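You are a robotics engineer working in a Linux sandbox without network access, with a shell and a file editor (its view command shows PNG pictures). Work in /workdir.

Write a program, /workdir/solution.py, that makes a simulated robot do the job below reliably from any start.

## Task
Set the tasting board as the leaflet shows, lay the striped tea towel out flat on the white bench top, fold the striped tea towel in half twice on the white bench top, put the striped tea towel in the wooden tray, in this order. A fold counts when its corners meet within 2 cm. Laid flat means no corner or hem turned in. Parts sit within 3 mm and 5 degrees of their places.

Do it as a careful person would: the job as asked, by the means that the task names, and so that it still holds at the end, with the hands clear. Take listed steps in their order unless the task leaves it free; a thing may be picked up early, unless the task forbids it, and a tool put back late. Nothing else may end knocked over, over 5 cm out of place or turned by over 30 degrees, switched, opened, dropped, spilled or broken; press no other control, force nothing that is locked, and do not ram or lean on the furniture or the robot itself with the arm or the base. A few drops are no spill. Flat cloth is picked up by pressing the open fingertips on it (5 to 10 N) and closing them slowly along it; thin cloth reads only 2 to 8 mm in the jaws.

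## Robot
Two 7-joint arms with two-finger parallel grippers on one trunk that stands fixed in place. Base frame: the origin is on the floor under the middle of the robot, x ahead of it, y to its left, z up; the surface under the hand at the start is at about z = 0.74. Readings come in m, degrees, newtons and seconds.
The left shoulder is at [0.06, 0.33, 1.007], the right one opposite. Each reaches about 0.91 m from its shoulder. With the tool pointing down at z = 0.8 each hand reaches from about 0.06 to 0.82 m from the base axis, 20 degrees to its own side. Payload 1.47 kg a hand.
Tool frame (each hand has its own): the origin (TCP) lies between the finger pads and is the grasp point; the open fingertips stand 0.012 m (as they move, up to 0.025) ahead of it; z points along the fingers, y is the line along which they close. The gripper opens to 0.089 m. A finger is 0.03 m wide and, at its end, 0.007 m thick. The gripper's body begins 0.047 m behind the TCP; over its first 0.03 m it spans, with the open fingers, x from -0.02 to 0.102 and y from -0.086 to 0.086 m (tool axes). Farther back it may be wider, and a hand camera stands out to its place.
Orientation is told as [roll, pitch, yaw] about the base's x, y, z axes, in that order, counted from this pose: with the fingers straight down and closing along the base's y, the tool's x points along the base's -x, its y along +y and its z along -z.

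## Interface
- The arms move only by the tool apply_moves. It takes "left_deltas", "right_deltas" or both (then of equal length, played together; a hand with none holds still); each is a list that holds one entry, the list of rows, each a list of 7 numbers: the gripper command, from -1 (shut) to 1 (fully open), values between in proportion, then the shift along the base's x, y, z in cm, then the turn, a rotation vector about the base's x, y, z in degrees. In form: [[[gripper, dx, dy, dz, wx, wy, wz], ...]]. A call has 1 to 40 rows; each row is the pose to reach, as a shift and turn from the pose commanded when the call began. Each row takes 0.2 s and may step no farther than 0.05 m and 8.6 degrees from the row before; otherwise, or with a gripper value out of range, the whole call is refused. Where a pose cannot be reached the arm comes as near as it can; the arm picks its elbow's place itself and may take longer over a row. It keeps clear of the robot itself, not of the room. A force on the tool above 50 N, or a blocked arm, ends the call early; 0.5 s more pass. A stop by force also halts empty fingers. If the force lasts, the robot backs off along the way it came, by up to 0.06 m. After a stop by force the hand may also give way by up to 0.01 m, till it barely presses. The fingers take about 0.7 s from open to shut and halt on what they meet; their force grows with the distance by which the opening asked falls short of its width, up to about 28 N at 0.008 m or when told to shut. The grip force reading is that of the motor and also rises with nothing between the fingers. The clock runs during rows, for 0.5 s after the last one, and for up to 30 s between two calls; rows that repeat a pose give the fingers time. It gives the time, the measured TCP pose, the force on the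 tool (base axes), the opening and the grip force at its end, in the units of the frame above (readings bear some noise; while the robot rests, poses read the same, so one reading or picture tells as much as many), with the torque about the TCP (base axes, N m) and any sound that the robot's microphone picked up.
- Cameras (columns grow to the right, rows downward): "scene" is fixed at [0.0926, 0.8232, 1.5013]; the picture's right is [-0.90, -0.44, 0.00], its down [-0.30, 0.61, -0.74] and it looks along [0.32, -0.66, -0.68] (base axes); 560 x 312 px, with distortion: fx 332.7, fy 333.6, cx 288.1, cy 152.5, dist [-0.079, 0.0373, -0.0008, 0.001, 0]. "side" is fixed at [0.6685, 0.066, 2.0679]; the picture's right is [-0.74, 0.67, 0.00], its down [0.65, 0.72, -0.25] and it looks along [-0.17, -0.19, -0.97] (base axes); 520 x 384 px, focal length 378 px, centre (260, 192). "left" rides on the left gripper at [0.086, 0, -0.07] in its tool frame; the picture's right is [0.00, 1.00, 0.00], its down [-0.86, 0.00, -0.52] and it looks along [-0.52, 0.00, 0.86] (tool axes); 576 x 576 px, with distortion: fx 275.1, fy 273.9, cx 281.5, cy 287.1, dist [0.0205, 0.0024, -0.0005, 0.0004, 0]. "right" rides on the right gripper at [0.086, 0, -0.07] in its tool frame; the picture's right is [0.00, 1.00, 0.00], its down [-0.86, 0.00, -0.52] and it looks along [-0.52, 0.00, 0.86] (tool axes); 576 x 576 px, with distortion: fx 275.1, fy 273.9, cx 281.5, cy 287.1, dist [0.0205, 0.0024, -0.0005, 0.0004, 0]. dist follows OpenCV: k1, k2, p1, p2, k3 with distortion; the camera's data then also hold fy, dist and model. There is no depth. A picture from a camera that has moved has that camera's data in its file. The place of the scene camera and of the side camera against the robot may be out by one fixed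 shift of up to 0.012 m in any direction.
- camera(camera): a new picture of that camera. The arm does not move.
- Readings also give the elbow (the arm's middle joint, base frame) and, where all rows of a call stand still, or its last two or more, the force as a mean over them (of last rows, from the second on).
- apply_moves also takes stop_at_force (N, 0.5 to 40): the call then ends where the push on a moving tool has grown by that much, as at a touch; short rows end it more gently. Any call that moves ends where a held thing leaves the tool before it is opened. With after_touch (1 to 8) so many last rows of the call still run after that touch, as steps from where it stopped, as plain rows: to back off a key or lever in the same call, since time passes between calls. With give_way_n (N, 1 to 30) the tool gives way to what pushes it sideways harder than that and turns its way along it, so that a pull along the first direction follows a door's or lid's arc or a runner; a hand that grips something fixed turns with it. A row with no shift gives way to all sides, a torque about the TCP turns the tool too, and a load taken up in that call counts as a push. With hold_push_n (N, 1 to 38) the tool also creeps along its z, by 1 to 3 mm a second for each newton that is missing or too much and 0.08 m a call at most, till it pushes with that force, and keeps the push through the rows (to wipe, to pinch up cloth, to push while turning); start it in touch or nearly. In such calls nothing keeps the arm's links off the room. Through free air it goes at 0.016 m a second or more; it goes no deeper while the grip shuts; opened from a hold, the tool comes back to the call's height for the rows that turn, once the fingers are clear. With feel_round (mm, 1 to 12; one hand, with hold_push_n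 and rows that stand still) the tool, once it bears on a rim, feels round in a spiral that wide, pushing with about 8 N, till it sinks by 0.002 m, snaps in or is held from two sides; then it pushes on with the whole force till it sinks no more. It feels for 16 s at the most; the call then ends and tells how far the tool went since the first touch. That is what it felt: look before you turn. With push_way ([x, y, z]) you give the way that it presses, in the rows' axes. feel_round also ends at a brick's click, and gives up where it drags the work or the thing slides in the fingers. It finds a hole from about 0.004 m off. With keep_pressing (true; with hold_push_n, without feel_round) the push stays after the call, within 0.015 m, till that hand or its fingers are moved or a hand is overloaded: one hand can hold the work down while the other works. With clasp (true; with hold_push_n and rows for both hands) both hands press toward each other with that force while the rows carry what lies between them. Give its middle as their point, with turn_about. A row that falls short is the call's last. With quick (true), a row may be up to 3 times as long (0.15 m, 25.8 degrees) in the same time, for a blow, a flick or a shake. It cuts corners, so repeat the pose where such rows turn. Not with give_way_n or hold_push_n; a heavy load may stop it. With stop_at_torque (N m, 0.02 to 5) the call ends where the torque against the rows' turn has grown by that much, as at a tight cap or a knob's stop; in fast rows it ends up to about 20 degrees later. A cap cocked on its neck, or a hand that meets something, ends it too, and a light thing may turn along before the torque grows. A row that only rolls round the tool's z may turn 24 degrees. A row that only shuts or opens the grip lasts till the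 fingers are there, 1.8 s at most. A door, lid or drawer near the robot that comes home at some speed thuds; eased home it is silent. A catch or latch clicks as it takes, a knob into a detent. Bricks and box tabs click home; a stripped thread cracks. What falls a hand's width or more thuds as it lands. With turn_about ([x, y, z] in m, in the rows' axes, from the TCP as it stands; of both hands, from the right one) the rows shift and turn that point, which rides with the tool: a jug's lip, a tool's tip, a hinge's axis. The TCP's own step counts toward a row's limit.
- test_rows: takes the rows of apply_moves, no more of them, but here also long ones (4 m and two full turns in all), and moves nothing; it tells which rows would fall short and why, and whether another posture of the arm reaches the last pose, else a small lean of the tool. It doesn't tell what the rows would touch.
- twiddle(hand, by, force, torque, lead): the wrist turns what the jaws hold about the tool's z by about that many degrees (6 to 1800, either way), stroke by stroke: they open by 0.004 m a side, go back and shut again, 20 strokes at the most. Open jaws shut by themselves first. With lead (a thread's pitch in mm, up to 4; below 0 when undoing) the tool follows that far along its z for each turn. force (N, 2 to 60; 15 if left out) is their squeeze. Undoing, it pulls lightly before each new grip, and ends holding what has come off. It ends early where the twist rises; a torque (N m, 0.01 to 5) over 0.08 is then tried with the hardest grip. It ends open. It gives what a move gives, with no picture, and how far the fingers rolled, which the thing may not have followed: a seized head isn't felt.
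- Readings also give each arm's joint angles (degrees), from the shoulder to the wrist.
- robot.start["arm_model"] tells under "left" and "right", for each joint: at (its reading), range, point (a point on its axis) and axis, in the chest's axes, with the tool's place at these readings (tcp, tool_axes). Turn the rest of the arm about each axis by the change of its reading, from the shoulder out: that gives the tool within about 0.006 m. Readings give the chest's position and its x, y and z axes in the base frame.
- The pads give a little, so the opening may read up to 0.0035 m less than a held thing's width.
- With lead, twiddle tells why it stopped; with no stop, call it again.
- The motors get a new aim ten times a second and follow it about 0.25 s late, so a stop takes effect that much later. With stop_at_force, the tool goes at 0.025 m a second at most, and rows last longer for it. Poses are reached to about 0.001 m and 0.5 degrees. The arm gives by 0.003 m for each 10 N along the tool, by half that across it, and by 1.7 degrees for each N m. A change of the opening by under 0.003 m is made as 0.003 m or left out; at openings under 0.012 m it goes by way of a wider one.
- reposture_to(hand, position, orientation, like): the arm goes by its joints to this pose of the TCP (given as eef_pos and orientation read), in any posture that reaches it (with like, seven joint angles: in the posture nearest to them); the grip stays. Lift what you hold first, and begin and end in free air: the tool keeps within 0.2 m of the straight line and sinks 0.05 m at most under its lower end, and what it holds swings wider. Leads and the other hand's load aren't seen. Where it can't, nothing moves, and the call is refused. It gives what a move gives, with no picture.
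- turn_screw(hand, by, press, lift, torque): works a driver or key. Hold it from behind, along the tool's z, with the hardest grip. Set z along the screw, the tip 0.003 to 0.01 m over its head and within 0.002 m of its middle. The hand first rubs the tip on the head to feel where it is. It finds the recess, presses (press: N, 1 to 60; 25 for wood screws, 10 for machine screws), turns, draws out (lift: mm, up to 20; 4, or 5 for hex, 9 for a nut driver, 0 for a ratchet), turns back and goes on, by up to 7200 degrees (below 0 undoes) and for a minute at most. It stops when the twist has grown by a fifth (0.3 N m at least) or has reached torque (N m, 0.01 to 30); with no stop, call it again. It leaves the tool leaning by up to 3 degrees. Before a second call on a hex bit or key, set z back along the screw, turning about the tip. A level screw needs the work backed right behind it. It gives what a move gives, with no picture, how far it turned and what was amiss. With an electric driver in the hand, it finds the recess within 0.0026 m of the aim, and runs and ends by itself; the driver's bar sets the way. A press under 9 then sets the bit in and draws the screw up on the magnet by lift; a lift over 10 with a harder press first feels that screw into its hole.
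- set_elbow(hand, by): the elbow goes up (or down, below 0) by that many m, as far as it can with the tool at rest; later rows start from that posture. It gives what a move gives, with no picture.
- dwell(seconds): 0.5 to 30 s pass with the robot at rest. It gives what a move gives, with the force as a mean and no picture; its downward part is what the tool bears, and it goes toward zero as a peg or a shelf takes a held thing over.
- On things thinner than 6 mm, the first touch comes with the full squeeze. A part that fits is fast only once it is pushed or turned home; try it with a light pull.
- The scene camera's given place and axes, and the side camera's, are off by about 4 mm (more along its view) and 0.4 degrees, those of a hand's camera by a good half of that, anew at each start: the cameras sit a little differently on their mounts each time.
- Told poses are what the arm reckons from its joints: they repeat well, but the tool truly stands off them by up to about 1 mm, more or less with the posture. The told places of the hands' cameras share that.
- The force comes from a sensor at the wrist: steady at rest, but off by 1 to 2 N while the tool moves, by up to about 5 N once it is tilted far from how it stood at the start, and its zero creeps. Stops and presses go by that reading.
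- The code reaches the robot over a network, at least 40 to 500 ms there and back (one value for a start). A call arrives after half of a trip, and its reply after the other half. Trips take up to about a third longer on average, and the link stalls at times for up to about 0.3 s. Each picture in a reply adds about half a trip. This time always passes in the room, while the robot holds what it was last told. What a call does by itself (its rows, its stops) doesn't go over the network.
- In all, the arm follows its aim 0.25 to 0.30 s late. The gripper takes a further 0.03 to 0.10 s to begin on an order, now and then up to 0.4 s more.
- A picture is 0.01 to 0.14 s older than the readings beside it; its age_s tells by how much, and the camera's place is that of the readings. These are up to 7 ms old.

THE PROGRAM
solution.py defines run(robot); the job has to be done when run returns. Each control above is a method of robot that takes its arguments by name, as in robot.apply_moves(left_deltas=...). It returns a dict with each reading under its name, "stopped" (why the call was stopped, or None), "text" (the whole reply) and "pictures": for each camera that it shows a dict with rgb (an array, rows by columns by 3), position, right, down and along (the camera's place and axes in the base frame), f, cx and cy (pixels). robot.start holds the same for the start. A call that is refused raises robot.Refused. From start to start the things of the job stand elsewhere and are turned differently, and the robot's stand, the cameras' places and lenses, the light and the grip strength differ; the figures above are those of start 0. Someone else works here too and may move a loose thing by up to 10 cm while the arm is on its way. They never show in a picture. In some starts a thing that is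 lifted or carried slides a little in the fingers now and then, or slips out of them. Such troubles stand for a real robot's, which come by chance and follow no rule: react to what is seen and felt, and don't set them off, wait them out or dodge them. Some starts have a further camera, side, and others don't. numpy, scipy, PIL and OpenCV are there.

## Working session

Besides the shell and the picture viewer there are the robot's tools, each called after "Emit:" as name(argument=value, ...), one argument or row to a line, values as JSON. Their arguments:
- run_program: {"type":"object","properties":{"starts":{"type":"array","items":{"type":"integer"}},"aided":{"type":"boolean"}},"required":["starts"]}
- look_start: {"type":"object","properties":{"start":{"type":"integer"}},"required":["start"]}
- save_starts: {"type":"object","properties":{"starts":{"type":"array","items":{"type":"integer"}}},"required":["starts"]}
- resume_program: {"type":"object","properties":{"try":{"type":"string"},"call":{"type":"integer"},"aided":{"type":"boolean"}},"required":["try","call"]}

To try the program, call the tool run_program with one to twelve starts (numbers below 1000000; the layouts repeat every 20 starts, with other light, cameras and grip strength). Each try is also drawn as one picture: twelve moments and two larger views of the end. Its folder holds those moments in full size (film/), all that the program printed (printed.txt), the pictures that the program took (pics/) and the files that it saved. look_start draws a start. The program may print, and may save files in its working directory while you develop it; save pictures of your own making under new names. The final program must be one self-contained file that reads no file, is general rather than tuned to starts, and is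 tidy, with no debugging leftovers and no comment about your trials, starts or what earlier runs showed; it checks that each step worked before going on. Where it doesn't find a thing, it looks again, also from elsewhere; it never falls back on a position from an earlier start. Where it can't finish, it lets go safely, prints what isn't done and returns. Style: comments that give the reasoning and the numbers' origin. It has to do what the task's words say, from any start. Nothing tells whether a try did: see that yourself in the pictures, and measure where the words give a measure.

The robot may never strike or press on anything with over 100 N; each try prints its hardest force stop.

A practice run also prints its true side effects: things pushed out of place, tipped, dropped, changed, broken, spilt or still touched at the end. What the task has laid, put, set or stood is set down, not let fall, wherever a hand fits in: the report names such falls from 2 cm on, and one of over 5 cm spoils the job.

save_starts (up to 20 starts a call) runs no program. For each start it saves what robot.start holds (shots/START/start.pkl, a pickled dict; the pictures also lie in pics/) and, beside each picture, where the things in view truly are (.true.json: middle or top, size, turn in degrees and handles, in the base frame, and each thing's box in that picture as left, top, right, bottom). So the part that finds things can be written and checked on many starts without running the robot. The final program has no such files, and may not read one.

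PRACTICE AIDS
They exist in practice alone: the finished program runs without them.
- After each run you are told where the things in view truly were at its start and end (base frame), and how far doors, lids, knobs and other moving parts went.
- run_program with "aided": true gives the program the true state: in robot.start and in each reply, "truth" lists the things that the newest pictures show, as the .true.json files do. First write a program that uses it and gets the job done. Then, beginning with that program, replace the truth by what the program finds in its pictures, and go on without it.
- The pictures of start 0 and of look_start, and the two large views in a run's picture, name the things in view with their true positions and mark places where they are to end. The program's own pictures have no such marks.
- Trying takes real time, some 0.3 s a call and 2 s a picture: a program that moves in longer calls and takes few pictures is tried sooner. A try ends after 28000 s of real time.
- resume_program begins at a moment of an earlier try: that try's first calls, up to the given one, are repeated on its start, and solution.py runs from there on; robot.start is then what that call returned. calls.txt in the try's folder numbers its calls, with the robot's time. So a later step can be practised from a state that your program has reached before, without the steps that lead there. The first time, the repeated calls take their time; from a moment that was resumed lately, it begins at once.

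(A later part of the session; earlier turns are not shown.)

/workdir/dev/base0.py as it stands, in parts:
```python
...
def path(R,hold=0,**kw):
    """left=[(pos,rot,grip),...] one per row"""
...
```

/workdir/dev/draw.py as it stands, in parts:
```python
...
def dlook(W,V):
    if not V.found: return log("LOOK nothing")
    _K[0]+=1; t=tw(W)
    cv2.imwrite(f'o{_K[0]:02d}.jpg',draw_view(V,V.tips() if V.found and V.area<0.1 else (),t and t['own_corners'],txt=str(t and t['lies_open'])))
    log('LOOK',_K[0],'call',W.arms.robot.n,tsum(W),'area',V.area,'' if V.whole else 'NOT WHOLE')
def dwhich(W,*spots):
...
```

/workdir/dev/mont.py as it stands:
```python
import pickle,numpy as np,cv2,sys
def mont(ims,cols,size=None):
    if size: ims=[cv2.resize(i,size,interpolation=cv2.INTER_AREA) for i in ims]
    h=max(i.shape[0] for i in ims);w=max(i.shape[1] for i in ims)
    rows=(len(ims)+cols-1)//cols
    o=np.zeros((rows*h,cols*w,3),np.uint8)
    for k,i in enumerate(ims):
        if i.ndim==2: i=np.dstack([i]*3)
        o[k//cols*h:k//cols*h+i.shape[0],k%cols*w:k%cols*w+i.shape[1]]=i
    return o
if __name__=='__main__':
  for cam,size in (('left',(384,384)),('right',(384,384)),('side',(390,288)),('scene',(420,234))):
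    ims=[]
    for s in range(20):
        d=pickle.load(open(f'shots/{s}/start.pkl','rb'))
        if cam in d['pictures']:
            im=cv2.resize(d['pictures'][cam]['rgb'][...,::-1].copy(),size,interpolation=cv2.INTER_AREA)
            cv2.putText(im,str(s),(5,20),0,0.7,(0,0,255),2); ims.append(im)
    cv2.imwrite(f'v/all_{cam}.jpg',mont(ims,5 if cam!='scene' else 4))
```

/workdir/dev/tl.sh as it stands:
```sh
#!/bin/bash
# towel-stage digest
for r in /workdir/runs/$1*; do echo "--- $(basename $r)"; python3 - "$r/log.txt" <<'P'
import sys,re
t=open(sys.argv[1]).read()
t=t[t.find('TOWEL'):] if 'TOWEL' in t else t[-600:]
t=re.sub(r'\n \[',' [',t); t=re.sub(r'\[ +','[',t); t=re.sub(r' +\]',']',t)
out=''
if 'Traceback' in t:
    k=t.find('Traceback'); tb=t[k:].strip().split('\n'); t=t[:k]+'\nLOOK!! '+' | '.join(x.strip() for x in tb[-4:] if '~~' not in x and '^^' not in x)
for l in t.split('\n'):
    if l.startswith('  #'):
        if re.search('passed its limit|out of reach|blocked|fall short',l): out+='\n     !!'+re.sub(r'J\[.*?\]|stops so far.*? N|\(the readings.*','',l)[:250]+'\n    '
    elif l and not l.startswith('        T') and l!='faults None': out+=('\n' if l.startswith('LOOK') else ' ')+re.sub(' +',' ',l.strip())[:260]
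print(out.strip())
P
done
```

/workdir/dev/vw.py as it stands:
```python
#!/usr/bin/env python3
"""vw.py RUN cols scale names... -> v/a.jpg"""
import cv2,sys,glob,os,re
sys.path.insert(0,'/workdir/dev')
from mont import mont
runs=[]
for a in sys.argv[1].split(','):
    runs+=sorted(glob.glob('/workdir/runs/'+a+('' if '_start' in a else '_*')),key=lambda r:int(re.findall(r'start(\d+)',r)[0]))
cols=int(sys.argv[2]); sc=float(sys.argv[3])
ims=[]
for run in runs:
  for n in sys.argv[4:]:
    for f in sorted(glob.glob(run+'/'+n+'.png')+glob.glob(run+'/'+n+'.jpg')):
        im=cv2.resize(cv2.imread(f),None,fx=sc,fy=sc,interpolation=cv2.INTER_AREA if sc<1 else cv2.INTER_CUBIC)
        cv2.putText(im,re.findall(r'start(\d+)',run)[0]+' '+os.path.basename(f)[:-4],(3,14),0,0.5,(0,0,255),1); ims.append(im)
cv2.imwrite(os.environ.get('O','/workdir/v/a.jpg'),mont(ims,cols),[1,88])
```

```bash
cd /workdir; for s in 5 0 1; do dev/tl.sh 031_start$s/ 2>/dev/null | sed -e 's/ top [0-9.]* / /; s/ area [0-9.]*//; s/call //; s/pinched/p/g' | cut -c1-330; done
```

```text
--- bench.pkl
--- c003_right.pkl
--- c005_left.pkl
--- c007_left.pkl
--- c009_left.pkl
--- c011_left.pkl
--- c013_left.pkl
--- c015_left.pkl
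--- c017_left.pkl
--- c019_left.pkl
--- c021_left.pkl
--- c024_left.pkl
--- c026_left.pkl
--- c031_left.pkl
--- c041_left.pkl
--- c044_left.pkl
--- c046_left.pkl
--- c051_left.pkl
--- c057_left.pkl
--- c060_left.pkl
--- c065_left.pkl
--- c071_left.pkl
--- c073_left.pkl
--- c076_left.pkl
--- c081_left.pkl
--- c087_left.pkl
--- c090_left.pkl
--- c095_left.pkl
--- c101_left.pkl
--- c104_left.pkl
--- c109_left.pkl
--- c115_left.pkl
--- c124_right.pkl
--- c133_right.pkl
--- c149_left.pkl
--- c164_right.pkl
--- c177_right.pkl
--- c185_right.pkl
--- c194_right.pkl
--- c210_right.pkl
--- c218_right.pkl
--- c227_right.pkl
--- c245_right.pkl
--- c254_right.pkl
--- c270_left.pkl
--- c285_right.pkl
--- c298_right.pkl
--- c306_right.pkl
--- c316_right.pkl
--- c329_right.pkl
--- c337_right.pkl
--- c346_right.pkl
--- c359_right.pkl
--- c374_right.pkl
--- c383_right.pkl
--- c396_right.pkl
--- c405_right.pkl
--- c414_right.pkl
--- c427_right.pkl
--- c443_right.pkl
--- calls.txt
--- film
--- film.png
--- log.txt
--- o01.jpg
--- o02.jpg
--- o03.jpg
--- o04.jpg
--- o05.jpg
--- o06.jpg
--- o07.jpg
--- o08.jpg
--- o09.jpg
--- o10.jpg
--- o11.jpg
--- o12.jpg
--- o13.jpg
--- o14.jpg
--- o15.jpg
--- o16.jpg
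--- o17.jpg
--- o18.jpg
--- o19.jpg
--- o20.jpg
--- o21.jpg
--- o22.jpg
--- o23.jpg
--- o24.jpg
--- o25.jpg
--- o26.jpg
--- o27.jpg
--- o28.jpg
--- pics
--- printed.txt
--- solution.py
--- bench.pkl
--- c003_right.pkl
--- c005_left.pkl
--- c007_left.pkl
--- c009_left.pkl
--- c011_left.pkl
--- c013_left.pkl
--- c015_left.pkl
--- c017_left.pkl
--- c022_left.pkl
--- c028_left.pkl
--- c031_left.pkl
--- c036_left.pkl
--- c042_left.pkl
--- c044_left.pkl
--- c049_left.pkl
--- c055_left.pkl
--- c058_left.pkl
--- c063_left.pkl
--- c069_left.pkl
--- c072_left.pkl
--- c077_left.pkl
--- c083_left.pkl
--- c091_right.pkl
--- c100_right.pkl
--- c115_left.pkl
--- c128_right.pkl
--- c136_right.pkl
--- c145_right.pkl
--- c160_right.pkl
--- c175_left.pkl
--- c181_left.pkl
--- c194_right.pkl
--- c202_right.pkl
--- c215_right.pkl
--- c224_right.pkl
--- c237_right.pkl
--- c245_right.pkl
--- c255_right.pkl
--- c270_left.pkl
--- c276_left.pkl
--- c282_left.pkl
--- c297_left.pkl
--- c303_left.pkl
--- c309_left.pkl
--- c324_left.pkl
--- c344_right.pkl
--- c353_right.pkl
--- c368_right.pkl
--- c383_right.pkl
--- c398_right.pkl
--- c413_right.pkl
--- calls.txt
--- film
--- film.png
--- log.txt
--- o01.jpg
--- o02.jpg
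--- o03.jpg
--- o04.jpg
--- o05.jpg
--- o06.jpg
--- o07.jpg
--- o08.jpg
--- o09.jpg
--- o10.jpg
--- o11.jpg
--- o12.jpg
--- o13.jpg
--- o14.jpg
--- o15.jpg
--- o16.jpg
--- o17.jpg
--- o18.jpg
--- o19.jpg
--- o20.jpg
--- o21.jpg
--- o22.jpg
--- o23.jpg
--- o24.jpg
--- o25.jpg
--- o26.jpg
--- o27.jpg
--- o28.jpg
--- o29.jpg
--- pics
--- printed.txt
--- solution.py
--- bench.pkl
--- c003_right.pkl
--- c005_left.pkl
--- c007_left.pkl
--- c009_left.pkl
--- c011_left.pkl
--- c013_left.pkl
--- c015_left.pkl
--- c017_left.pkl
--- c022_left.pkl
--- c028_left.pkl
--- c031_left.pkl
--- c036_left.pkl
--- c042_left.pkl
--- c044_left.pkl
--- c049_left.pkl
--- c055_left.pkl
--- c058_left.pkl
--- c063_left.pkl
--- c069_left.pkl
--- c072_left.pkl
--- c077_left.pkl
--- c083_left.pkl
--- c092_right.pkl
--- c101_right.pkl
--- c116_left.pkl
--- c122_left.pkl
--- c128_left.pkl
--- c143_left.pkl
--- c156_right.pkl
--- c165_right.pkl
--- c174_right.pkl
--- c189_left.pkl
--- c208_right.pkl
--- c217_right.pkl
--- c232_left.pkl
--- c247_right.pkl
--- c262_left.pkl
--- c268_left.pkl
--- c284_right.pkl
--- c294_right.pkl
--- c304_right.pkl
--- c317_right.pkl
--- c326_right.pkl
--- c335_right.pkl
--- c348_right.pkl
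--- c356_right.pkl
--- c365_right.pkl
--- c381_left.pkl
--- c397_left.pkl
--- c413_right.pkl
--- calls.txt
--- film
--- film.png
--- log.txt
--- o01.jpg
--- o02.jpg
--- o03.jpg
--- o04.jpg
--- o05.jpg
--- o06.jpg
--- o07.jpg
--- o08.jpg
--- o09.jpg
--- o10.jpg
--- o11.jpg
--- o12.jpg
--- o13.jpg
--- o14.jpg
--- o15.jpg
--- o16.jpg
--- o17.jpg
--- o18.jpg
--- o19.jpg
--- o20.jpg
--- o21.jpg
--- o22.jpg
--- o23.jpg
--- o24.jpg
--- o25.jpg
--- o26.jpg
--- o27.jpg
--- o28.jpg
--- pics
--- printed.txt
--- solution.py
```

```bash
cd /workdir; for s in 10 13 18; do dev/tl.sh 031_start$s/ 2>/dev/null | sed -e 's/ top [0-9.]* / /; s/ area [0-9.]*//; s/call //; s/pinched/p/g; s/ d\[.*\] z\[[^]]*\]//' | cut -c1-230; done
```

```text
--- bench.pkl
--- c003_right.pkl
--- c005_left.pkl
--- c007_left.pkl
--- c009_left.pkl
--- c011_left.pkl
--- c013_left.pkl
--- c015_left.pkl
--- c017_left.pkl
--- c022_left.pkl
--- c028_left.pkl
--- c031_left.pkl
--- c036_left.pkl
--- c042_left.pkl
--- c044_left.pkl
--- c049_left.pkl
--- c055_left.pkl
--- c058_left.pkl
--- c063_left.pkl
--- c069_left.pkl
--- c072_left.pkl
--- c077_left.pkl
--- c083_left.pkl
--- c092_right.pkl
--- c101_right.pkl
--- c114_right.pkl
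--- c122_right.pkl
--- c131_right.pkl
--- c146_right.pkl
--- c162_left.pkl
--- c168_left.pkl
--- c174_left.pkl
--- c189_right.pkl
--- c209_right.pkl
--- c218_right.pkl
--- c231_right.pkl
--- c239_right.pkl
--- c248_right.pkl
--- c261_right.pkl
--- c270_right.pkl
--- c280_right.pkl
--- c295_right.pkl
--- c310_right.pkl
--- c328_right.pkl
--- c337_right.pkl
--- c352_left.pkl
--- c358_left.pkl
--- c373_right.pkl
--- c388_left.pkl
--- c404_left.pkl
--- c410_left.pkl
--- c416_left.pkl
--- c429_right.pkl
--- c437_right.pkl
--- calls.txt
--- film
--- film.png
--- log.txt
--- o01.jpg
--- o02.jpg
--- o03.jpg
--- o04.jpg
--- o05.jpg
--- o06.jpg
--- o07.jpg
--- o08.jpg
--- o09.jpg
--- o10.jpg
--- o11.jpg
--- o12.jpg
--- o13.jpg
--- o14.jpg
--- o15.jpg
--- o16.jpg
--- o17.jpg
--- o18.jpg
--- o19.jpg
--- o20.jpg
--- o21.jpg
--- o22.jpg
--- o23.jpg
--- o24.jpg
--- o25.jpg
--- o26.jpg
--- o27.jpg
--- o28.jpg
--- o29.jpg
--- o30.jpg
--- o31.jpg
--- pics
--- printed.txt
--- solution.py
--- bench.pkl
--- c003_right.pkl
--- c005_left.pkl
--- c007_left.pkl
--- c009_left.pkl
--- c011_left.pkl
--- c013_left.pkl
--- c015_left.pkl
--- c017_left.pkl
--- c022_left.pkl
--- c028_left.pkl
--- c031_left.pkl
--- c036_left.pkl
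--- c042_left.pkl
--- c044_left.pkl
--- c050_left.pkl
--- c059_left.pkl
--- c062_left.pkl
--- c064_left.pkl
--- c069_left.pkl
--- c075_left.pkl
--- c078_left.pkl
--- c083_left.pkl
--- c089_left.pkl
--- c092_left.pkl
--- c097_left.pkl
--- c103_left.pkl
--- c108_right.pkl
--- c117_right.pkl
--- c130_right.pkl
--- c138_right.pkl
--- c140_right.pkl
--- c149_right.pkl
--- c162_right.pkl
--- c170_right.pkl
--- c172_right.pkl
--- c182_right.pkl
--- c197_right.pkl
--- c213_right.pkl
--- c232_right.pkl
--- c241_right.pkl
--- c254_right.pkl
--- c262_right.pkl
--- c264_right.pkl
--- c273_right.pkl
--- c286_right.pkl
--- c295_right.pkl
--- c305_right.pkl
--- c318_right.pkl
--- c326_right.pkl
--- c328_right.pkl
--- c337_right.pkl
--- c352_left.pkl
--- c358_left.pkl
--- c364_left.pkl
--- c377_right.pkl
--- c387_right.pkl
--- c391_right.pkl
--- c405_right.pkl
--- c407_right.pkl
--- c416_right.pkl
--- c429_right.pkl
--- c437_right.pkl
--- c439_right.pkl
--- c449_right.pkl
--- c464_left.pkl
--- c477_right.pkl
--- c485_right.pkl
--- c494_right.pkl
--- c507_right.pkl
--- c515_right.pkl
--- c517_right.pkl
--- c527_right.pkl
--- calls.txt
--- film
--- film.png
--- log.txt
--- o01.jpg
--- o02.jpg
--- o03.jpg
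--- o04.jpg
--- o05.jpg
--- o06.jpg
--- o07.jpg
--- o08.jpg
--- o09.jpg
--- o10.jpg
--- o11.jpg
--- o12.jpg
--- o13.jpg
--- o14.jpg
--- o15.jpg
--- o16.jpg
--- o17.jpg
--- o18.jpg
--- o19.jpg
--- o20.jpg
--- o21.jpg
--- o22.jpg
--- o23.jpg
--- o24.jpg
--- o25.jpg
--- o26.jpg
--- o27.jpg
--- o28.jpg
--- o29.jpg
--- o30.jpg
--- o31.jpg
--- o32.jpg
--- o33.jpg
--- o34.jpg
--- o35.jpg
--- o36.jpg
--- o37.jpg
--- o38.jpg
--- pics
--- printed.txt
--- solution.py
--- bench.pkl
--- c003_right.pkl
--- c005_left.pkl
--- c007_left.pkl
--- c009_left.pkl
--- c011_left.pkl
--- c013_left.pkl
--- c015_left.pkl
--- c017_left.pkl
--- c022_left.pkl
--- c028_left.pkl
--- c031_left.pkl
--- c036_left.pkl
--- c042_left.pkl
--- c044_left.pkl
--- c049_left.pkl
--- c055_left.pkl
--- c058_left.pkl
--- c063_left.pkl
--- c069_left.pkl
--- c072_left.pkl
--- c077_left.pkl
--- c083_left.pkl
--- c092_right.pkl
--- c101_right.pkl
--- c114_right.pkl
--- c122_right.pkl
--- c131_right.pkl
--- c147_left.pkl
--- c162_right.pkl
--- c177_left.pkl
--- c183_left.pkl
--- c203_right.pkl
--- c212_right.pkl
--- c227_left.pkl
--- c240_right.pkl
--- c248_right.pkl
--- c257_right.pkl
--- c270_right.pkl
--- c278_right.pkl
--- c288_right.pkl
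--- c304_right.pkl
--- c313_right.pkl
--- c322_right.pkl
--- c335_right.pkl
--- c343_right.pkl
--- c356_right.pkl
--- c365_right.pkl
--- c378_right.pkl
--- c386_right.pkl
--- c395_right.pkl
--- c408_right.pkl
--- c417_right.pkl
--- c427_right.pkl
--- c440_right.pkl
--- c448_right.pkl
--- c457_right.pkl
--- c470_right.pkl
--- c479_right.pkl
--- c488_right.pkl
--- calls.txt
--- film
--- film.png
--- log.txt
--- o01.jpg
--- o02.jpg
--- o03.jpg
--- o04.jpg
--- o05.jpg
--- o06.jpg
--- o07.jpg
--- o08.jpg
--- o09.jpg
--- o10.jpg
--- o11.jpg
--- o12.jpg
--- o13.jpg
--- o14.jpg
--- o15.jpg
--- o16.jpg
--- o17.jpg
--- o18.jpg
--- o19.jpg
--- o20.jpg
--- o21.jpg
--- o22.jpg
--- o23.jpg
--- o24.jpg
--- o25.jpg
--- o26.jpg
--- o27.jpg
--- o28.jpg
--- o29.jpg
--- o30.jpg
--- o31.jpg
--- o32.jpg
--- o33.jpg
--- o34.jpg
--- o35.jpg
--- o36.jpg
--- o37.jpg
--- pics
--- printed.txt
--- solution.py
```

```bash
cd /workdir; sed -i 's|for r in /workdir/runs/$1\*; do|case $1 in *_start*) G=/workdir/runs/$1;; *) G="/workdir/runs/$1*";; esac\nfor r in $G; do|' dev/tl.sh; for s in 5 0 1 10 13 18; do dev/tl.sh 031_start$s | sed -e 's/ top [0-9.]* / /; s/ area [0-9.]*//; s/call [0-9]* //; s/pinched/p/g; s/ d\[.*\] z\[[^]]*\]//; s/LOOK //; s/open //; s/ yaw [-0-9]*//g; s/NOT WHOLE/NW/; s/take //; s/trail/tr/g; s/ is / /; s/p 0.00/p/g; s/span 0./S/; s/ 125 0//; s/faults/F/' | cut -c1-130 | paste -sd'|' ; done
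```

```text
--- 031_start5|TOWEL origin [0.3629 -0.3071] slide=two two=1 off2=-0.0058 inside=0.04 sweep=1|1 0.2 l 82 c2@27 p78 tr l 305 180|2 0.38 NW r 79 c0@24 p41 S3775 l180s r0s tr r|3 0.33 l 93 c2@25 p52 S3853 r0s l0s tr l|4 0.32 NW r 57 c0@59 p37 S4099 l0s r0u|5 0.38|6 0.39 l 93 c3@1 p3 tr l 305 180|7 0.39 r 73 c1@1 p07 p 0.0104 S4519 l180s r0u|8 0.35|9 0.36 l 93 c0@2 p3 tr l|10 0.34 r 91 c2@26 p3 S3741 l0s r0s|11 0.15 l 54 c3@75 p22 tr l 305 180|12 0.36 r 40 c3@41 p33 S352 l180u r0u tr r|13 0.38 l 84 c1@4 p19 S3794 r0u l0s tr l|14 0.33 r 41 c3@4 p33 S411 l0s r0u|15 0.32|16 0.33 l 89 c2@92 p59 tr l|17 0.33 r 57 c0@6 p37 S3957 l0s r0u|18 0.46|19 0.47 l 93 c1@4 p33 tr l|20 0.36 NW r 79 c3@7 p33 S4157 l0s r0s|21 0.5 r 90 c0@4 p3|22 0.39 l 90 c0@4 p3 tr l 305 180|23 0.41 NW r 91 c2@4 p33 S4435 l180s r0s|24 0.47|25 0.47 l 89 c1@3 p33 tr l 305 180|26 0.37 r 77 c3@5 p67 S4201 l180s r0s|27 0.49 r 89 c0@6 p3 S2588 l180s r0s|28 0.83 slide 0.08945 2|LOOK!! v=W.spread_out() | File "solution.py", line 1353, in spread_out | raise Failed("the towel does not lie flat") | <run_path>.
--- 031_start0|TOWEL origin [0.2148 -0.4049] slide=two two=0 off2=-0.0058 inside=0.03 sweep=0|1 0.22 l 36 c0@47 p66 tr l|2 0.22 NW r 46 c2@3 p24 S359 l0u r0u tr r|3 0.39 l 88 c0@41 p32 S4071 r0u l0s|4 0.52|5 0.58 l 95 c3@3 p28 tr l|6 0.29 r 56 c1@5 p35 S3565 l0s r0u tr l|7 0.27 r 80 c1@3 p 0.0112 S3043 l0s r0s tr r|8 0.36 tr r 215 0|9 0.39 l 91 c2@1 p32 S4326 r0s l0s|10 0.43|11 0.44 l 92 c3@5 p32|12 0.38 l 72 c2@16 p24 tr l|13 0.38 NW r 49 c0@42 p77 S4365 l0u r0u|14 0.4|15 0.41 l 77 c2@17 p32 tr l|16 0.36 r 75 c0@44 p28 S3883 l0s r0s tr r|17 0.37 NW tr r 215 0|18 0.37 NW tr r 305 0|19 0.28 l 39 c3@9 p32 S2974 r0s l0u tr r|20 0.34 tr r 215 0|21 0.31 NW tr r 305 0|22 0.3 l 49 c2@3 p32 S3359 r0s l0u tr r|23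 0.36 l 79 c2@13 p53 S375 r0s l0s|24 0.18 l 88 c2@76 p63 tr l|25 0.34 r 57 c2@4 p84 S3375 l0s r0u tr l|26 0.34 r 56 c2@18 p32 S3276 l0s r0u tr l|27 0.26 r 65 c2@28 p35 S3287 l0s r0u tr l|28 0.25 r 49 c2@29 p28 S3278 l0s r0u tr l|29 0.23 r 73 c2@5 p28 S349 l0s r0u|LOOK!! v=W.spread_out() | File "solution.py", line 1353, in spread_out | raise Failed("the towel does not lie flat") | <run_path>.
--- 031_start1|TOWEL origin [0.2208 -0.4061] slide=two two=1 off2=0.0058 inside=0.04 sweep=1|1 0.24 l 87 c2@45 p48 tr l|2 0.39 NW r 75 c0@42 p25 S3584 l0s r0s tr r|3 0.4 tr r 215 0|4 0.33 NW tr r 305 0|5 0.31 l 39 c2@2 p36 S326 r0s l0u tr r|6 0.35 l 88 c2@2 p28 S4088 r0s l0s|7 0.42|8 0.43 l 91 c1@5 p28 tr l|9 0.41 r 79 c3@23 p67 S3484 l0s r0s tr r|10 0.35 l 84 c1@2 p28 S346 r0s l0s|11 0.16 l 63 c0@25 p56 tr l|12 0.28 NW r 77 c2@4 p64 S2952 l0u r0s tr r|13 0.34 NW l 87 c0@92 p31 S3184 r0s l0s tr l|14 0.37 NW r 86 c2@6 p36 S337 l0s r0s tr r|15 0.28 NW tr r 215 0|16 0.33 l 88 c0@2 p31 S2793 r0s l0s|17 0.37 slide 0.2814 2|     !!  #288 887.6s/1664 apply {'hold_push_n': 4} l n14 [0.439, -0.1547, 0.7697] [-3.9, 11.3, 119.4] F[2.2, -0.6, -0.4] g0.0305/0|    |18 0.45 l 92 c1@5 p28 tr l 305 180|19 0.38 r 33 c3@44 p25 S4056 l180s r0u|20 0.48|21 0.5 l 83 c0@3 p31 tr l|22 0.33 r 87 c2@5 p31 S4246 l0s r0s|23 0.47|24 0.48 l 85 c1@3 p31 tr l|25 0.38 r 77 c3@35 p31 S392 l0s r0s tr r|26 0.24 l 70 c0@1 p39 S3058 r0s l0u tr r|27 0.27 l 86 c1@35 p28 S2625 r0s l0s|28 0.31 slide 0.3381 1|LOOK!! v=W.spread_out() | File "solution.py", line 1353, in spread_out | raise Failed("the towel does not lie flat") | <run_path>.
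--- 031_start10|TOWEL origin [0.2176 -0.3589] slide=two two=0 off2=0.0058 inside=0.03 sweep=1|1 0.21 l 61 c0@23 p29 tr l|2 0.37 NW r 42 c2@7 p43 S4577 l0u r0u|3 0.5|4 0.56 l 94 c1@28 p29 tr l 305 180|5 0.32 r 72 c2@38 p48 S3389 l180s r0u tr l 305 180|6 0.39 r 79 c2@75 p41 S3538 l180s r0s tr r|7 0.27 NW tr r 215 0|8 0.26 NW tr r 305 0|9 0.28 NW l 91 c0@85 p53 S2939 r0s l0s tr l|10 0.31 NW r 54 c3@49 p31 S3602 l0s r0u|11 0.15 l 68 c3@73 p89 tr l|12 0.37 r 88 c1@4 p31 S3997 l0u r0s|13 0.5|14 0.51 l 90 c2@4 p31 tr l 305 180|15 0.32 NW r 58 c0@5 p31 S4465 l180s r0u|16 0.41|17 0.42 l 88 c3@62 p29 tr l|18 0.26 NW r 72 c0@14 p6 S3094 l0s r0u tr l|19 0.3 r 72 c1@50 p29 S3628 l0s r0u tr l|20 0.29 r 76 c1@2 p41 S3468 l0s r0s|21 0.17 l 49 c3@104 p43 tr l|22 0.24 NW r 48 c2@9 p29 S2872 l0u r0u tr r|23 0.23 NW tr r 215 0|24 0.21 NW l 59 c0@96 p77 S2912 r0u l0u tr l|25 0.21 r 77 c2@8 p36 S2866 l0u r180s tr r 305 180|26 0.25 NW l 67 c1@9 p 0.012 S316 r180s l0u tr r 305 180|27 0.31 NW tr r 215 180|28 0.3 NW tr r 125 180|29 0.29 NW l 38 c0@11 p36 S4592 r180s l0u|30 0.44|31 0.46 l 74 c2@15|     !!  #440 1176.9s/2624 apply  l n20 [0.2254, -0.1859, 0.9143] [0.3, -0.2, 114.5] F[-0.7, 0.8, 0.3] g0.0475/0.1  left hand out |    |     !!  #441 1180.1s/2627 apply  l n12 [0.2366, -0.3353, 0.846] [-0.2, -0.1, 103.7] F[-0.9, 0.8, -0.1] g0.0475/0.1  left hand out|    |     !!  #442 1181.0s/2628 apply {'hold_push_n': 7} l n12 [0.2363, -0.3357, 0.8438] [-0.2, -0.1, 103.7] F[-0.7, 0.9, 0.4] g0.0475/|     p 0.0475|LOOK!! v=W.spread_out() | File "solution.py", line 1353, in spread_out | raise Failed("the towel does not lie flat") | <run_path>.
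--- 031_start13|TOWEL origin [0.3634 -0.2607] slide=one two=1 off2=-0.0058 inside=0.04 sweep=0|1 0.26 l 97 c3@5 p27 tr l|2 0.43 NW r 93 c1@2 p37 S423 l0s r0s|3 0.52|4 0.53 l 94 c0@8 p37 tr l|5 0.31 NW r 62 c2@5 p37 S4416 l0s r0u|6 0.36|7 0.37 l 96 c3@7 p44 tr l|8 0.25 NW r 65 c0@7 p51 S2836 l0s r0u tr l|9 0.32 NW r 57 c0@33 p31 S3902 l0s r0u tr l|10 0.33 NW r 46 c0@27 p51 S3396 l0s r0u|11 0.15 l 38 c0@33 p61 tr l|12 0.34 NW r 71 c3@43 p65 S401 l0u r0u|13 0.49|14 0.51 l 94 c0@6 p24 tr l 305 180|15 0.37 NW r 40 c2@8 p24 S4284 l180s r0u|16 0.38|17 0.37 l 70 c0@7 p41 tr l|18 0.38 NW r 86 c2@5 p48 S4477 l0u r0s|19 0.44 NW|20 0.46 l 86 c3@5 p31 tr l|21 0.26 NW r 80 c1@27 p24 S3137 l0s r180s tr r 305 180|22 0.32 NW tr r 215 180|23 0.37 NW tr r 125 180|24 0.3 l 74 c2@5 p85 S3932 r180s l0u|25 0.55|26 0.56 l 92 c3@4 p44|27 0.59 l 80 c2@4 p44 tr l|28 0.34 NW r 88 c0@4 p41 S4203 l0s r0s|29 0.4|30 0.42 l 79 c3@39 p24 tr l 305 180|31 0.38 NW r 81 c1@9 p37 S3834 l180s r0s tr r|32 0.45 l 84 c3@9 p37 S3978 r0s l0s|33 0.43 NW|34 0.43 l 87 c0@24 p27 tr l|35 0.34 NW r 72 c2@13 p27 S4156 l0s r0u|36 0.47|37 0.49 l 93 c0@68 p48 tr l|38 0.38 NW r 88 c2@94 p44 S3071 l0s r180s|LOOK!! v=W.spread_out() | File "solution.py", line 1353, in spread_out | raise Failed("the towel does not lie flat") | <run_path>.
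--- 031_start18|TOWEL origin [0.2174 -0.3076] slide=two two=0 off2=-0.0058 inside=0.03 sweep=0|1 0.28 l 62 c2@48 p36 tr l|2 0.32 NW r 63 c0@10 p36 S4617 l0u r0u|3 0.45|4 0.47 l 90 c1@2 p29 tr l|5 0.32 r 82 c3@53 p23 S3545 l0s r0s tr r|6 0.29 NW l 88 c1@28 p32 S3394 r0s l0s tr l|7 0.33 r 96 c3@42 p32 S3797 l0s r0s tr r|8 0.32 NW tr r 215 0|9 0.29 NW l 79 c1@17 p49 S3707 r0s l0s|10 0.17 l 60 c0@87 p49 tr l|11 0.21 NW r 53 c2@8 p32 S3546 l0u r0u tr r|12 0.3 l 75 c0@10 p32 S4416 r0u l0s|13 0.37|14 0.38 l 83 c0@4 p4 tr l|15 0.35 NW r 89 c2@3 p29 S4248 l0s r0s|16 0.42|17 0.44 l 91 c3@28 p29 tr l|18 0.45 NW r 48 c1@18 p 0 p4 S414 l0s r0u|19 0.49|20 0.51 l 89 c0@3 p29 tr l|21 0.32 r 60 c2@7 p43 S4441 l0s r0u|22 0.53|23 0.55 l 93 c1@20 p23|24 0.51 l 86 c0@2 p29 tr l|25 0.36 r 39 c2@4|     !!  #368 1012.3s/1924 apply {'hold_push_n': 7} r n12 [0.3403, -0.2061, 0.765] [0.1, 0.2, 108.4] F[0.8, 1.0, 1.5] g0.0029/8.1 |     p29 S4568 l0s r0u|26 0.54|27 0.55 l 91 c3@3 p29 tr l|28 0.45 r 61 c1@14 p29 S443 l0s r0u|29 0.43|30 0.45 l 91 c0@3 p29 tr l|31 0.34 r 70 c2@6 p29 S4547 l0s r0u|32 0.52|33 0.55 l 93 c1@25 p29 tr l 305 180|34 0.43 r 93 c3@2 p29 S3992 l180s r0s|35 0.44|36 0.44 l 86 c2@7 p32 tr l|37 0.34 r 84 c0@38 p65 S343 l0s r0s|LOOK!! v=W.spread_out() | File "solution.py", line 1353, in spread_out | raise Failed("the towel does not lie flat") | <run_path>.
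```

```bash
cd /workdir; python3 dev/vw.py 031_start13 8 0.36 'o0*' 'o1*' 'o2*'; python3 -c "
import cv2; print(cv2.imread('/workdir/v/a.jpg').shape)"
```

```text
(776, 1904, 3)
```

View /workdir/v/a.jpg

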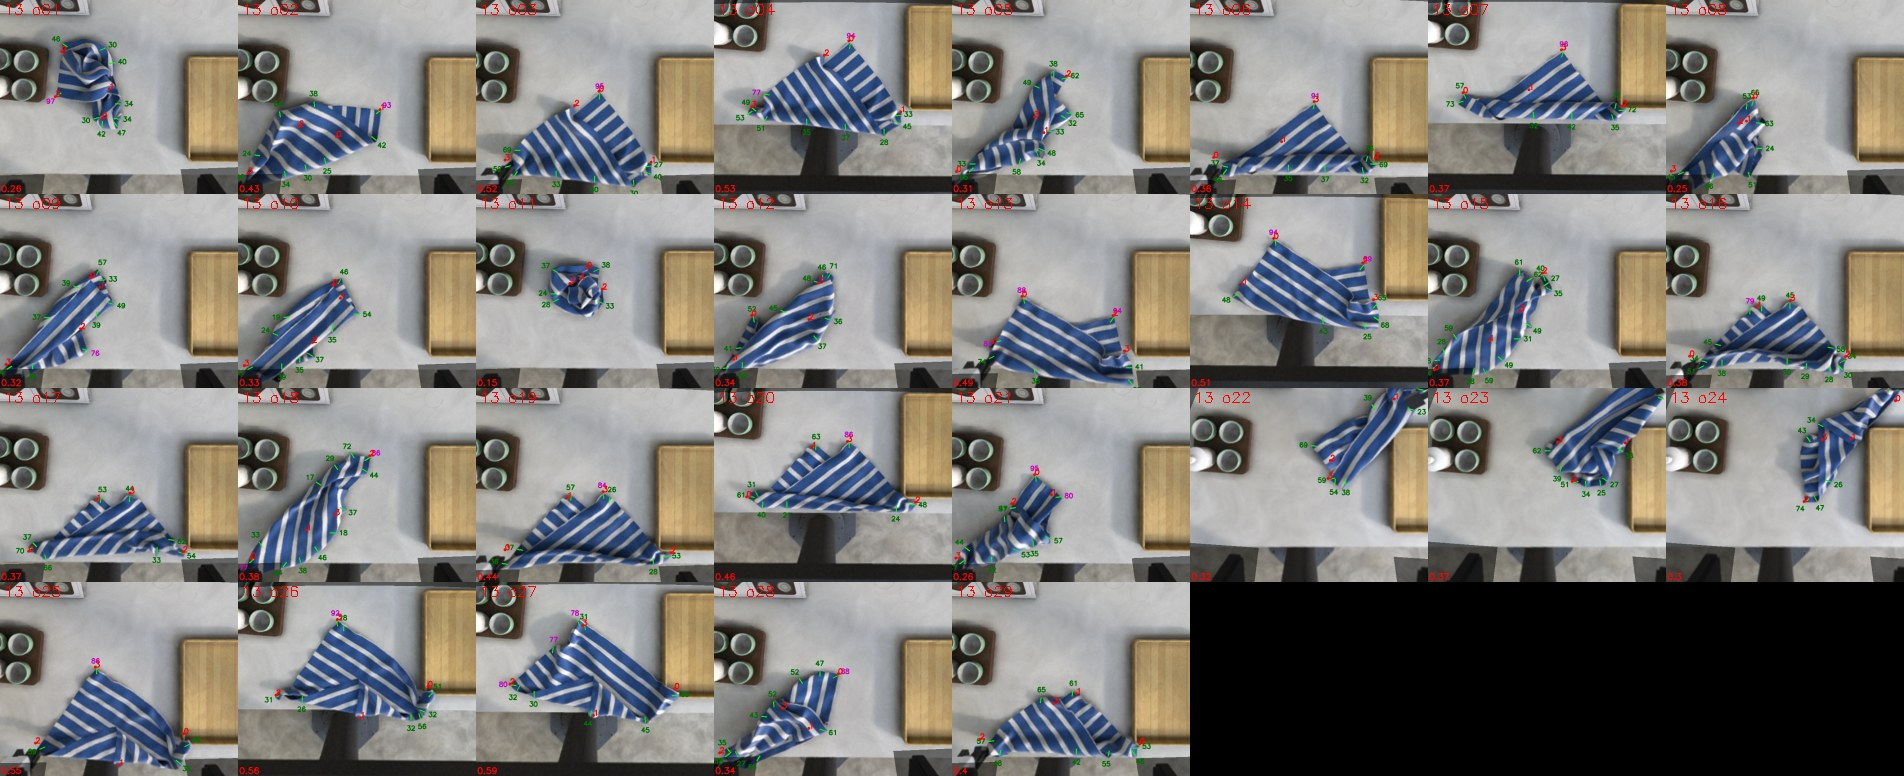

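```bash
cd /workdir; sed -n '/def spread_out/,$p' dev/src_026/70_towel.py | grep -v '^\s*$' | head -150; ls -d runs/02[56]_* | sed 's/runs.//' | paste -sd' '
```

```text
    def spread_out(self):
        for _ in range(PAR.get('rounds',12)):
            view = self.look()
            faults = self.faults(view)
            log('faults',faults)
            if faults is not None and faults.max() < PAR.get('flat',0.009):
                return
            try:
                if faults is None or not self.lay_again(view, faults):
                    self.unfurl(view)
            except Slipped:
                pass
            self.put_down()
        raise Failed("the towel does not lie flat")
    def faults(self, view):
        """How far the near corners, the far ones and the hems are drawn in; None if it isn't spread."""
        shape = view.rectangle()
        if view.area < 0.8 * TOWEL_LENGTH * TOWEL_WIDTH or abs(shape.axes[1, 0]) < 0.85:
            return None
        short = np.maximum((TOWEL_WIDTH, TOWEL_LENGTH) - shape.size, 0.0)
        corners = shape.corners
        hems = view.gap_to(np.linspace(corners, np.roll(corners, 1, 0), 9)[1:-1].reshape(-1, 2))
        corners = view.gap_to(corners[np.argsort(corners[:, 0])])
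        return np.array([corners[:2].max(), corners[2:].max(), hems.max(), *short])
    def lay_again(self, view, faults):
        """Takes the near hem of a spread towel and lays it anew."""
        shape = view.rectangle()
        along = shape.axes[1] * np.sign(shape.axes[1, 0])
        corners = sorted(sorted(shape.corners, key=lambda c: c[0])[:2], key=lambda c: -c[1])
        choices = {}
        for hand, corner, across in zip(HANDS, corners, (-left_of(along), left_of(along))):
            # A corner that is turned in is taken where the cloth now ends.
            tip = view.outline[np.argmin((view.outline - corner) @ (along + across))]
            corner = corner if dist(tip, corner) < 0.006 else tip
            choices[hand] = self.hands.pinch_choices(
                hand, corner + PAR['depth'] * along + PAR['side'] * across, heading(along) + 90.0, PAR['gap'], (0,))
        poses = self.hands.plan(choices, [(self.lane, 90.0)])
        if poses:
            self.hands.pinch(poses)
            line = self.draw_taut()
            self.lay_toward(line) if faults[0] < 0.012 else self.lay_away(line)
        return bool(poses)
    def unfurl(self, view):
        """Goes hand over hand from corner to corner, till the hands have a short hem.
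        What hangs lowest from any spot is a corner, and from a corner it is the opposite one.
        Held by that diagonal and laid down, the towel shows its other two corners.
        """
        self.has_corner = {}
        self.take_first(view)
        for _ in range(5):
            if len(self.hands.holders) == 1 and not self.trail(self.hands.holders[0]):
                return
            line = self.draw_taut()
            if line.span > 0.42:
                self.has_corner = dict.fromkeys(self.has_corner, True)
                if not self.lay_diagonal(line):
                    return
                line = self.draw_taut()
            if 0.21 < line.span < 0.295 and all(self.has_corner.values()):
                return self.lay_away(line)
            first = next(iter(self.has_corner))
            self.hands.follow([line.but(middle=self.lane, span=min(line.span, 0.2)).holding(HANG_Z + 0.03)], 0.04)
            self.arms.grip({first: 0.045})
            del self.has_corner[first]
            self.hands.park(first)
    def tip_choices(self, hand, tip, along, turns):
        def spot(yaw):
            # Both fingertips have to bear on the cloth, or it slides away under the outer one.
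            closing = direction(yaw + 90.0)
            return tip.xy + 0.022 * tip.inward + 0.008 * (tip.inward @ closing) * closing
        return self.hands.pinch_choices(hand, spot, along, 0.038, turns)
    def take(self, tips, along, turns=None):
        """Pinches a tip with each of these hands. False if they cannot get at them."""
        # With its camera turned outward, the left hand could not pass the board.
        usual = {"left": (0, 20, -20, 40, -40), "right": (0, 180, 20, -20, 200, 160, 40, -40, 220, 140)}
        poses = self.hands.plan({h: self.tip_choices(h, t, along, turns or usual[h]) for h, t in tips.items()})
        if poses:
            log('take',*[f'{h[0]} {100*t.match:.0f}' for h,t in tips.items()]); dwhich(self,*[t.xy for t in tips.values()])
            self.hands.pinch(poses)
            self.has_corner.update({h: t.is_corner for h, t in tips.items()})
        return bool(poses)
    def take_first(self, view):
        """Takes a short hem's corners or a diagonal's, if they show; else the likeliest corner."""
        tips = sorted(view.tips(), key=lambda t: -t.match - 2 * dist(t.xy, view.centre))
        pairs = [(a, b) for a in tips for b in tips if a.xy[1] > b.xy[1] + 0.1]
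        hems = [(a, b) for a, b in pairs if a.is_corner and b.is_corner and 0.25 < dist(a.xy, b.xy) < 0.305]
        for a, b in hems + [(a, b) for a, b in pairs if dist(a.xy, b.xy) > 0.45]:
            if self.take({"left": a, "right": b}, heading(a.xy - b.xy)):
                return
        for tip in tips + [Tip(view.centre, np.zeros(2), 0.0)]:
            for hand in sorted(HANDS, key=lambda h: dist(tip.xy, SHOULDER[h]) - 0.12 * (h == "left")):
                self.hands.park(OTHER[hand])
                if self.take({hand: tip}, heading(tip.inward) % 180.0, (0, 180, 45, 135, -45, 90, 225)):
                    return
        raise Failed("the hands cannot get at the towel")
    def take_second(self, hand, middle):
        """Looks at what trails from the other hand and takes the most telling tip. True if it has."""
        held = self.arms.pose[OTHER[hand]].xy
        view = self.see(hand, middle)
        dlook(self,view)
        def worth(tip):
            apart = dist(tip.xy, held)
            hem = self.has_corner[OTHER[hand]] and tip.match > 0.55 and 0.22 < apart < 0.305
            return apart + 0.08 * tip.match + hem * tip.match
        tips = [t for t in view.tips() if dist(t.xy, held) > 0.17] if view.found else []
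        for tip in sorted(tips, key=worth, reverse=True)[:3]:
            tip.is_corner = tip.match > 0.55
            way = tip.xy - held if hand == "left" else held - tip.xy
            if self.take({hand: tip}, wrap(heading(way) - 90.0) + 90.0):
                return True
        return False
    def trail(self, hand):
        """Hangs the towel from this hand and draws it out for the other hand to take its end."""
        # The longest free stretch of the bench runs from behind the tray to before the board.
        start, end = self.origin + {"left": [(0.25, 0.12), (-0.01, 0.5)], "right": [(0.09, 0.29), (0.41, -0.04)]}[hand]
        pose = self.arms.pose[hand]
        yaw = 125.0 if pose.yaw < 215.0 or hand == "left" else 305.0
        stations = [{hand: in_reach(hand, pose.but(z=max(pose.z, 0.95)))}]
        stations += [{hand: in_reach(hand, Pose(start + t * (end - start), z, yaw, gap=0.0))}
                     for t, z in ((0.0, 1.27), (0.12, 1.21), (1.0, 0.87))]
        self.hands.follow(stations[:2], step=0.04, rest=4)
        self.hands.follow(stations[2:], step=0.04)
        return self.take_second(OTHER[hand], start + 0.2 * (end - start))
    def draw_taut(self):
        """Lifts the towel with both hands and draws it taut between them. Gives their line."""
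        line = Line.through(self.arms.pose)
        held = line.but(middle=self.origin + (0.1, self.middle), heading=90.0, span=max(line.span - 0.01, 0.18))
        halfway = line.but(middle=(line.middle + held.middle) / 2, heading=(line.heading + 90.0) / 2,
                           span=line.span - 0.01)
        self.hands.follow([self.hands.raised(HANDS, 0.04)], step=0.02)
        self.hands.follow([halfway.holding(1.03), held.holding(HANG_Z)], step=0.035, rest=2)
        self.hands.follow([held.but(span=0.49).holding(HANG_Z)], stop_at_force=2.5)
        log('span',Line.through(self.arms.pose).span)
        return held.but(span=Line.through(self.arms.pose).span - 0.003)
    def lay(self, line, y, track):
        """Lays the hanging towel down. track: the hands' x in the lane and height over the bench."""
        stations = [line.but(middle=self.origin + (x, y)).holding(TOUCH_Z + up) for x, up in track]
        self.hands.follow(stations[:1], step=0.03, rest=4)
        self.hands.follow(stations[1:])
    def lay_diagonal(self, line):
        """Lays down the two triangles, 0.235 deep, that hang from a diagonal; takes a tip of one."""
        # The right hand stops above the tray's rim, so that the left tip stays clear of the board.
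        self.lay(line, 0.19, [(0.29, 0.26), (0.21, 0.2), (0.02, 0.04)])
        self.hands.release(["right"])
        del self.has_corner["right"]
        return self.take_second("right", self.origin + (0.2, 0.17))
    def lay_away(self, line):
        """Draws the free hem up over the bench's edge, which smooths it; it stays within reach."""
        start = max(-0.045, 0.19 - self.origin[0])
        self.lay(line, self.middle, [(start, 0.415), (start, 0.345), (0.108, 0.255), (0.338, 0.035), (0.378, 0.008)])
025_start1 025_start2 025_start3 025_start9 026_start0 026_start13 026_start14 026_start17 026_start18 026_start4 026_start5 026_start8
```

```bash
cd /workdir; cat > dev/ts.sh <<'E'
#!/bin/bash
# very short digest
for r in $(ls -d /workdir/runs/$1_* | sed 's/.*start//' | sort -n); do /workdir/dev/tl.sh $1_start$r | sed -e 's/ top [0-9.]* / /; s/ area [0-9.]*//; s/call [0-9]* //; s/pinched/p/g; s/ d\[.*\] z\[[^]]*\]//; s/LOOK //; s/open //; s/ yaw [-0-9]*//g; s/NOT WHOLE/NW/; s/take //; s/trail/tr/g; s/ is / /; s/p 0.00/p/g; s/span 0./S/; s/ 125 0//; s/faults/F/; s/TOWEL origin.*//; s/^--- [0-9]*_start/#/' | cut -c1-${2:-90} | paste -sd'|' | cut -c1-${3:-900}; done
E
chmod +x dev/ts.sh; dev/ts.sh 026 80 700
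```

```text
#0||1 0.22 r 35 c0@47 p8|2 0.21 NW|3 0.2 r 48 c1@99 p28|4 0.23 NW l 54 c0@26 p38 S2656|5 0.37 NW r 85 c2@1 p28 S4526|6 0.51 r 89 c2@19 p24 S4188|7 0.36 l 91 c0@1 p28 S4573|8 0.52 r 69 c3@1 p28 S368|9 0.39 l 84 c1@3 p24 S4641|10 0.53 r 94 c0@3 p21 S2591|11 0.78 l 39 r 93 c1@4 c3@1 p35 0 p24 S4742|12 0.5 r 89 c0@2 p21 S2371|13 0.74 r 90 c3@3 p21 SLIPPED 0.001|14 0.23 r 43 c0@68 p32|15 0.22 NW l 66 c1@28 p24 S2712|16 0.41 NW r 66 c3@6 p 0 p28 S4387|17 0.51 r 91 c2@3 p28 S332|18 0.37 NW l 52 c0@72 p46 S4372|19 0.51 r 89 c3@4 p28 S3699|20 0.42 l 45 c1@29 p28 S4501|21 0.5 r 73 c3@5 p24 S4413|22 0.42 l 92 c1@20 p21 S4493|23 0.51 r 43 c3@4 p24 S4475|LOOK!! File "solution.py", line 1313, in spread_ou
#4||1 0.24 r 89 c3@3 p 0 p2|2 0.39 l 85 c1@4 p23 S4665|3 0.36 r 92 c0@1 p 0 p29 S2633|4 0.68 r 96 c0@29 p23|5 0.25 l 45 c2@69 p29 S4172|6 0.32 NW r 57 c0@5 p29 S4444|7 0.47 r 49 c0@11 p32 S4354|8 0.36 l 60 c2@7 p29 S4819|9 0.46 r 38 c0@12 p32 S4692|10 0.34 l 83 c2@23 p4 S4477|11 0.41 r 46 c0@21 p23 S4416|12 0.32 l 51 c2@12 p32 S453|13 0.44 r 20 c0@116 p32 S3813|14 0.17 r 55 c3@91 p32|15 0.17 NW|16 0.21 r 80 c1@92 p32|17 0.26|18 0.2 r 86 c1@49 p29|19 0.3 l 55 c2@37|     !!  #306 800.6s/1513 apply  l n8 [0.384, -0.2845, 0.9637] [4.6, 14.5, 150.2|     p79 S3242|20 0.29 NW r 68 c1@42 p76 S3645|21 0.37 l 37 c3@2 p2 S4524|22 0.51 r 89 c2@2 p29 S2381|LOOK!! File "solution.py", line 1313, in spread_
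#5||1 0.2 l 84 c2@27 p3|2 0.35 NW r 93 c0@3 p3 S4641|3 0.46 r 48 c0@15 p33 S4645|     !!  #123 261.5s/315 apply  r n12 [0.4541, -0.0213, 1.2699] [-8.1, -0.7, 124|    |4 0.3 l 65 c2@2 p22 S4859|5 0.41 r 35 c0@42 p3 S465|6 0.29 l 86 c2@3 p22 S4633|7 0.46 r 42 c0@22 p7 S4774|     !!  #177 419.2s/637 apply  r n12 [0.4542, -0.021, 1.2687] [-8.2, -0.5, 124.|    |8 0.31 l 35 c2@5 p3 S4793|9 0.42 r 62 c3@7 p85 SLIPPED 0.003 0|10 0.3 l 80 c3@1 p15 SLIPPED 0|11 0.19 l 39 c0@98 p11 p37|12 0.26 NW r 52 c2@17 p41 S3469|     !!  #241 608.4s/993 apply  r n12 [0.4553, -0.022, 1.2687] [-7.9, -0.9, 124.|    |13 0.4 l 56 c1@25 p63 S4335|14 0.37 r 50 c3@35 p 0 p37 S4511|     !!  #271 690.6s/1161 apply  r n12 [0
#8||1 0.21 r 48 c0@35 p75|2 0.3 l 48 c2@7 p32 SLIPPED 0.0029 0|3 0.19 r 49 c0@56 p23|4 0.38 l 67 c2@2 p41 S4474|5 0.52 r 93 c3@2 p2 S2354|6 0.68 l 31 r 92 c2@6 c0@3 p32 0.0023 S49|7 0.53 r 34 c0@21 p32 S4862|8 0.3 l 36 c2@33 p23 S4508|9 0.53 r 33 c0@8 p2 S456|10 0.32 l 71 c2@4 p23 S4841|11 0.49 r 65 c3@19 p29 S2435|12 0.88 F [0.0099 0.0377 0.0315 0.0112 0.0308] p12 0.0017 p29 S2507 toward {'dep|13 0.93 F [0.0026 0.0078 0.0057 0.0102 0.0276] p 0.0116 0.002 S2814 toward {'dep|LOOK!! File "solution.py", line 1313, in spread_out | raise Failed("the towel do
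#13||1 0.26 l 96 c3@3 p 0 p24|2 0.34 NW r 44 c1@10 p99 S4831|3 0.49 r 87 c2@6 p24 S2439|4 0.92 F [0.0006 0.0091 0.02 0.0095 0.0247] p 0 0 p27 0.0031 S2629 toward {'dept|5 0.97 F [0.0027 0.0053 0.0035 0.0045 0.018] p27 0.0024 S2618 toward {'depth': 0|6 0.97 F [0.0018 0.0045 0.0026 0.0039 0.0167] p27 0.0027 S2614 toward {'depth': |7 0.97 F [0.0013 0.0036 0.0031 0.0042 0.0168] p27 0.0027 S2676 toward {'depth': |LOOK!! File "solution.py", line 1313, in spread_out | raise Failed("the towel do
#14||1 0.23 l 80 c3@2 p 0 p25|2 0.51 NW r 89 c1@1 p 0 p28 S4769|3 0.53 r 90 c2@4 p2 S247|4 0.95 F [0.0028 0.0134 0.0158 0.0085 0.0144] p 0 0 p81 0.0028 S2726 toward {'de|5 0.93 F [0.0051 0.0054 0.0102 0.0039 0.0288] p28 0.0028 S2703 toward {'depth': |6 0.91 F [0.015 0.0069 0.0143 0.0031 0.0341] p25 0.0045 S2736|7 0.89 F [0.0125 0.0289 0.0181 0.0049 0.0409] l 91 c3@4 p 0 p2|8 0.43 NW r 81 c1@4 p11 p59 S4692|9 0.54 r 91 c2@3 p2 S2502|LOOK!! File "solution.py", line 1313, in spread_out | raise Failed("the towel do
#17||1 0.22 l 57 c0@29 p26|     !!  #119 215.9s/208 apply  l n19 [0.5389, -0.1631, 1.2054] [-5.3, 38.4, 126|    |     !!  #120 216.7s/210 apply  l n17 [0.5384, -0.1625, 1.2052] [-5.3, 38.3, 126|    |LOOK!! File "solution.py", line 240, in move | raise Failed("the hands would mee
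#18||1 0.28 l 60 c2@47 p36|     !!  #94 191.9s/184 apply  l n29 [0.479, -0.1533, 1.2096] [-11.1, 27.5, 104.|    |     !!  #95 192.9s/186 apply  l n19 [0.4782, -0.152, 1.2094] [-10.6, 27.4, 105.|    |LOOK!! File "solution.py", line 240, in move | raise Failed("the hands would mee
```

```bash
cd /workdir; python3 - <<'E'
import cv2,sys
sys.path.insert(0,'dev')
from mont import mont
ims=[]
for r,ns in ((4,['o04','o05','o06','o07','zspiner','o08']),(14,['o04','o05','o06','o07']),(3,['o07','o08'])):
    for n in ns:
        im=cv2.imread(f'runs/031_start{r}/{n}.jpg'); im=cv2.resize(im,(400,326),interpolation=cv2.INTER_AREA); cv2.putText(im,f'{r} {n}',(3,14),0,0.5,(0,0,255),1); ims.append(im)
cv2.imwrite('v/a.jpg',mont(ims,4),[1,88])
E
python3 -c "import mujoco" ; python3 -c "import numba"; which gcc g++ cc
```

```text
Traceback (most recent call last):
  File "<string>", line 1, in <module>
    import numba
ModuleNotFoundError: No module named 'numba'
which: no gcc in (/usr/local/sbin:/usr/local/bin:/usr/sbin:/usr/bin:/sbin:/bin)
which: no g++ in (/usr/local/sbin:/usr/local/bin:/usr/sbin:/usr/bin:/sbin:/bin)
which: no cc in (/usr/local/sbin:/usr/local/bin:/usr/sbin:/usr/bin:/sbin:/bin)
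```

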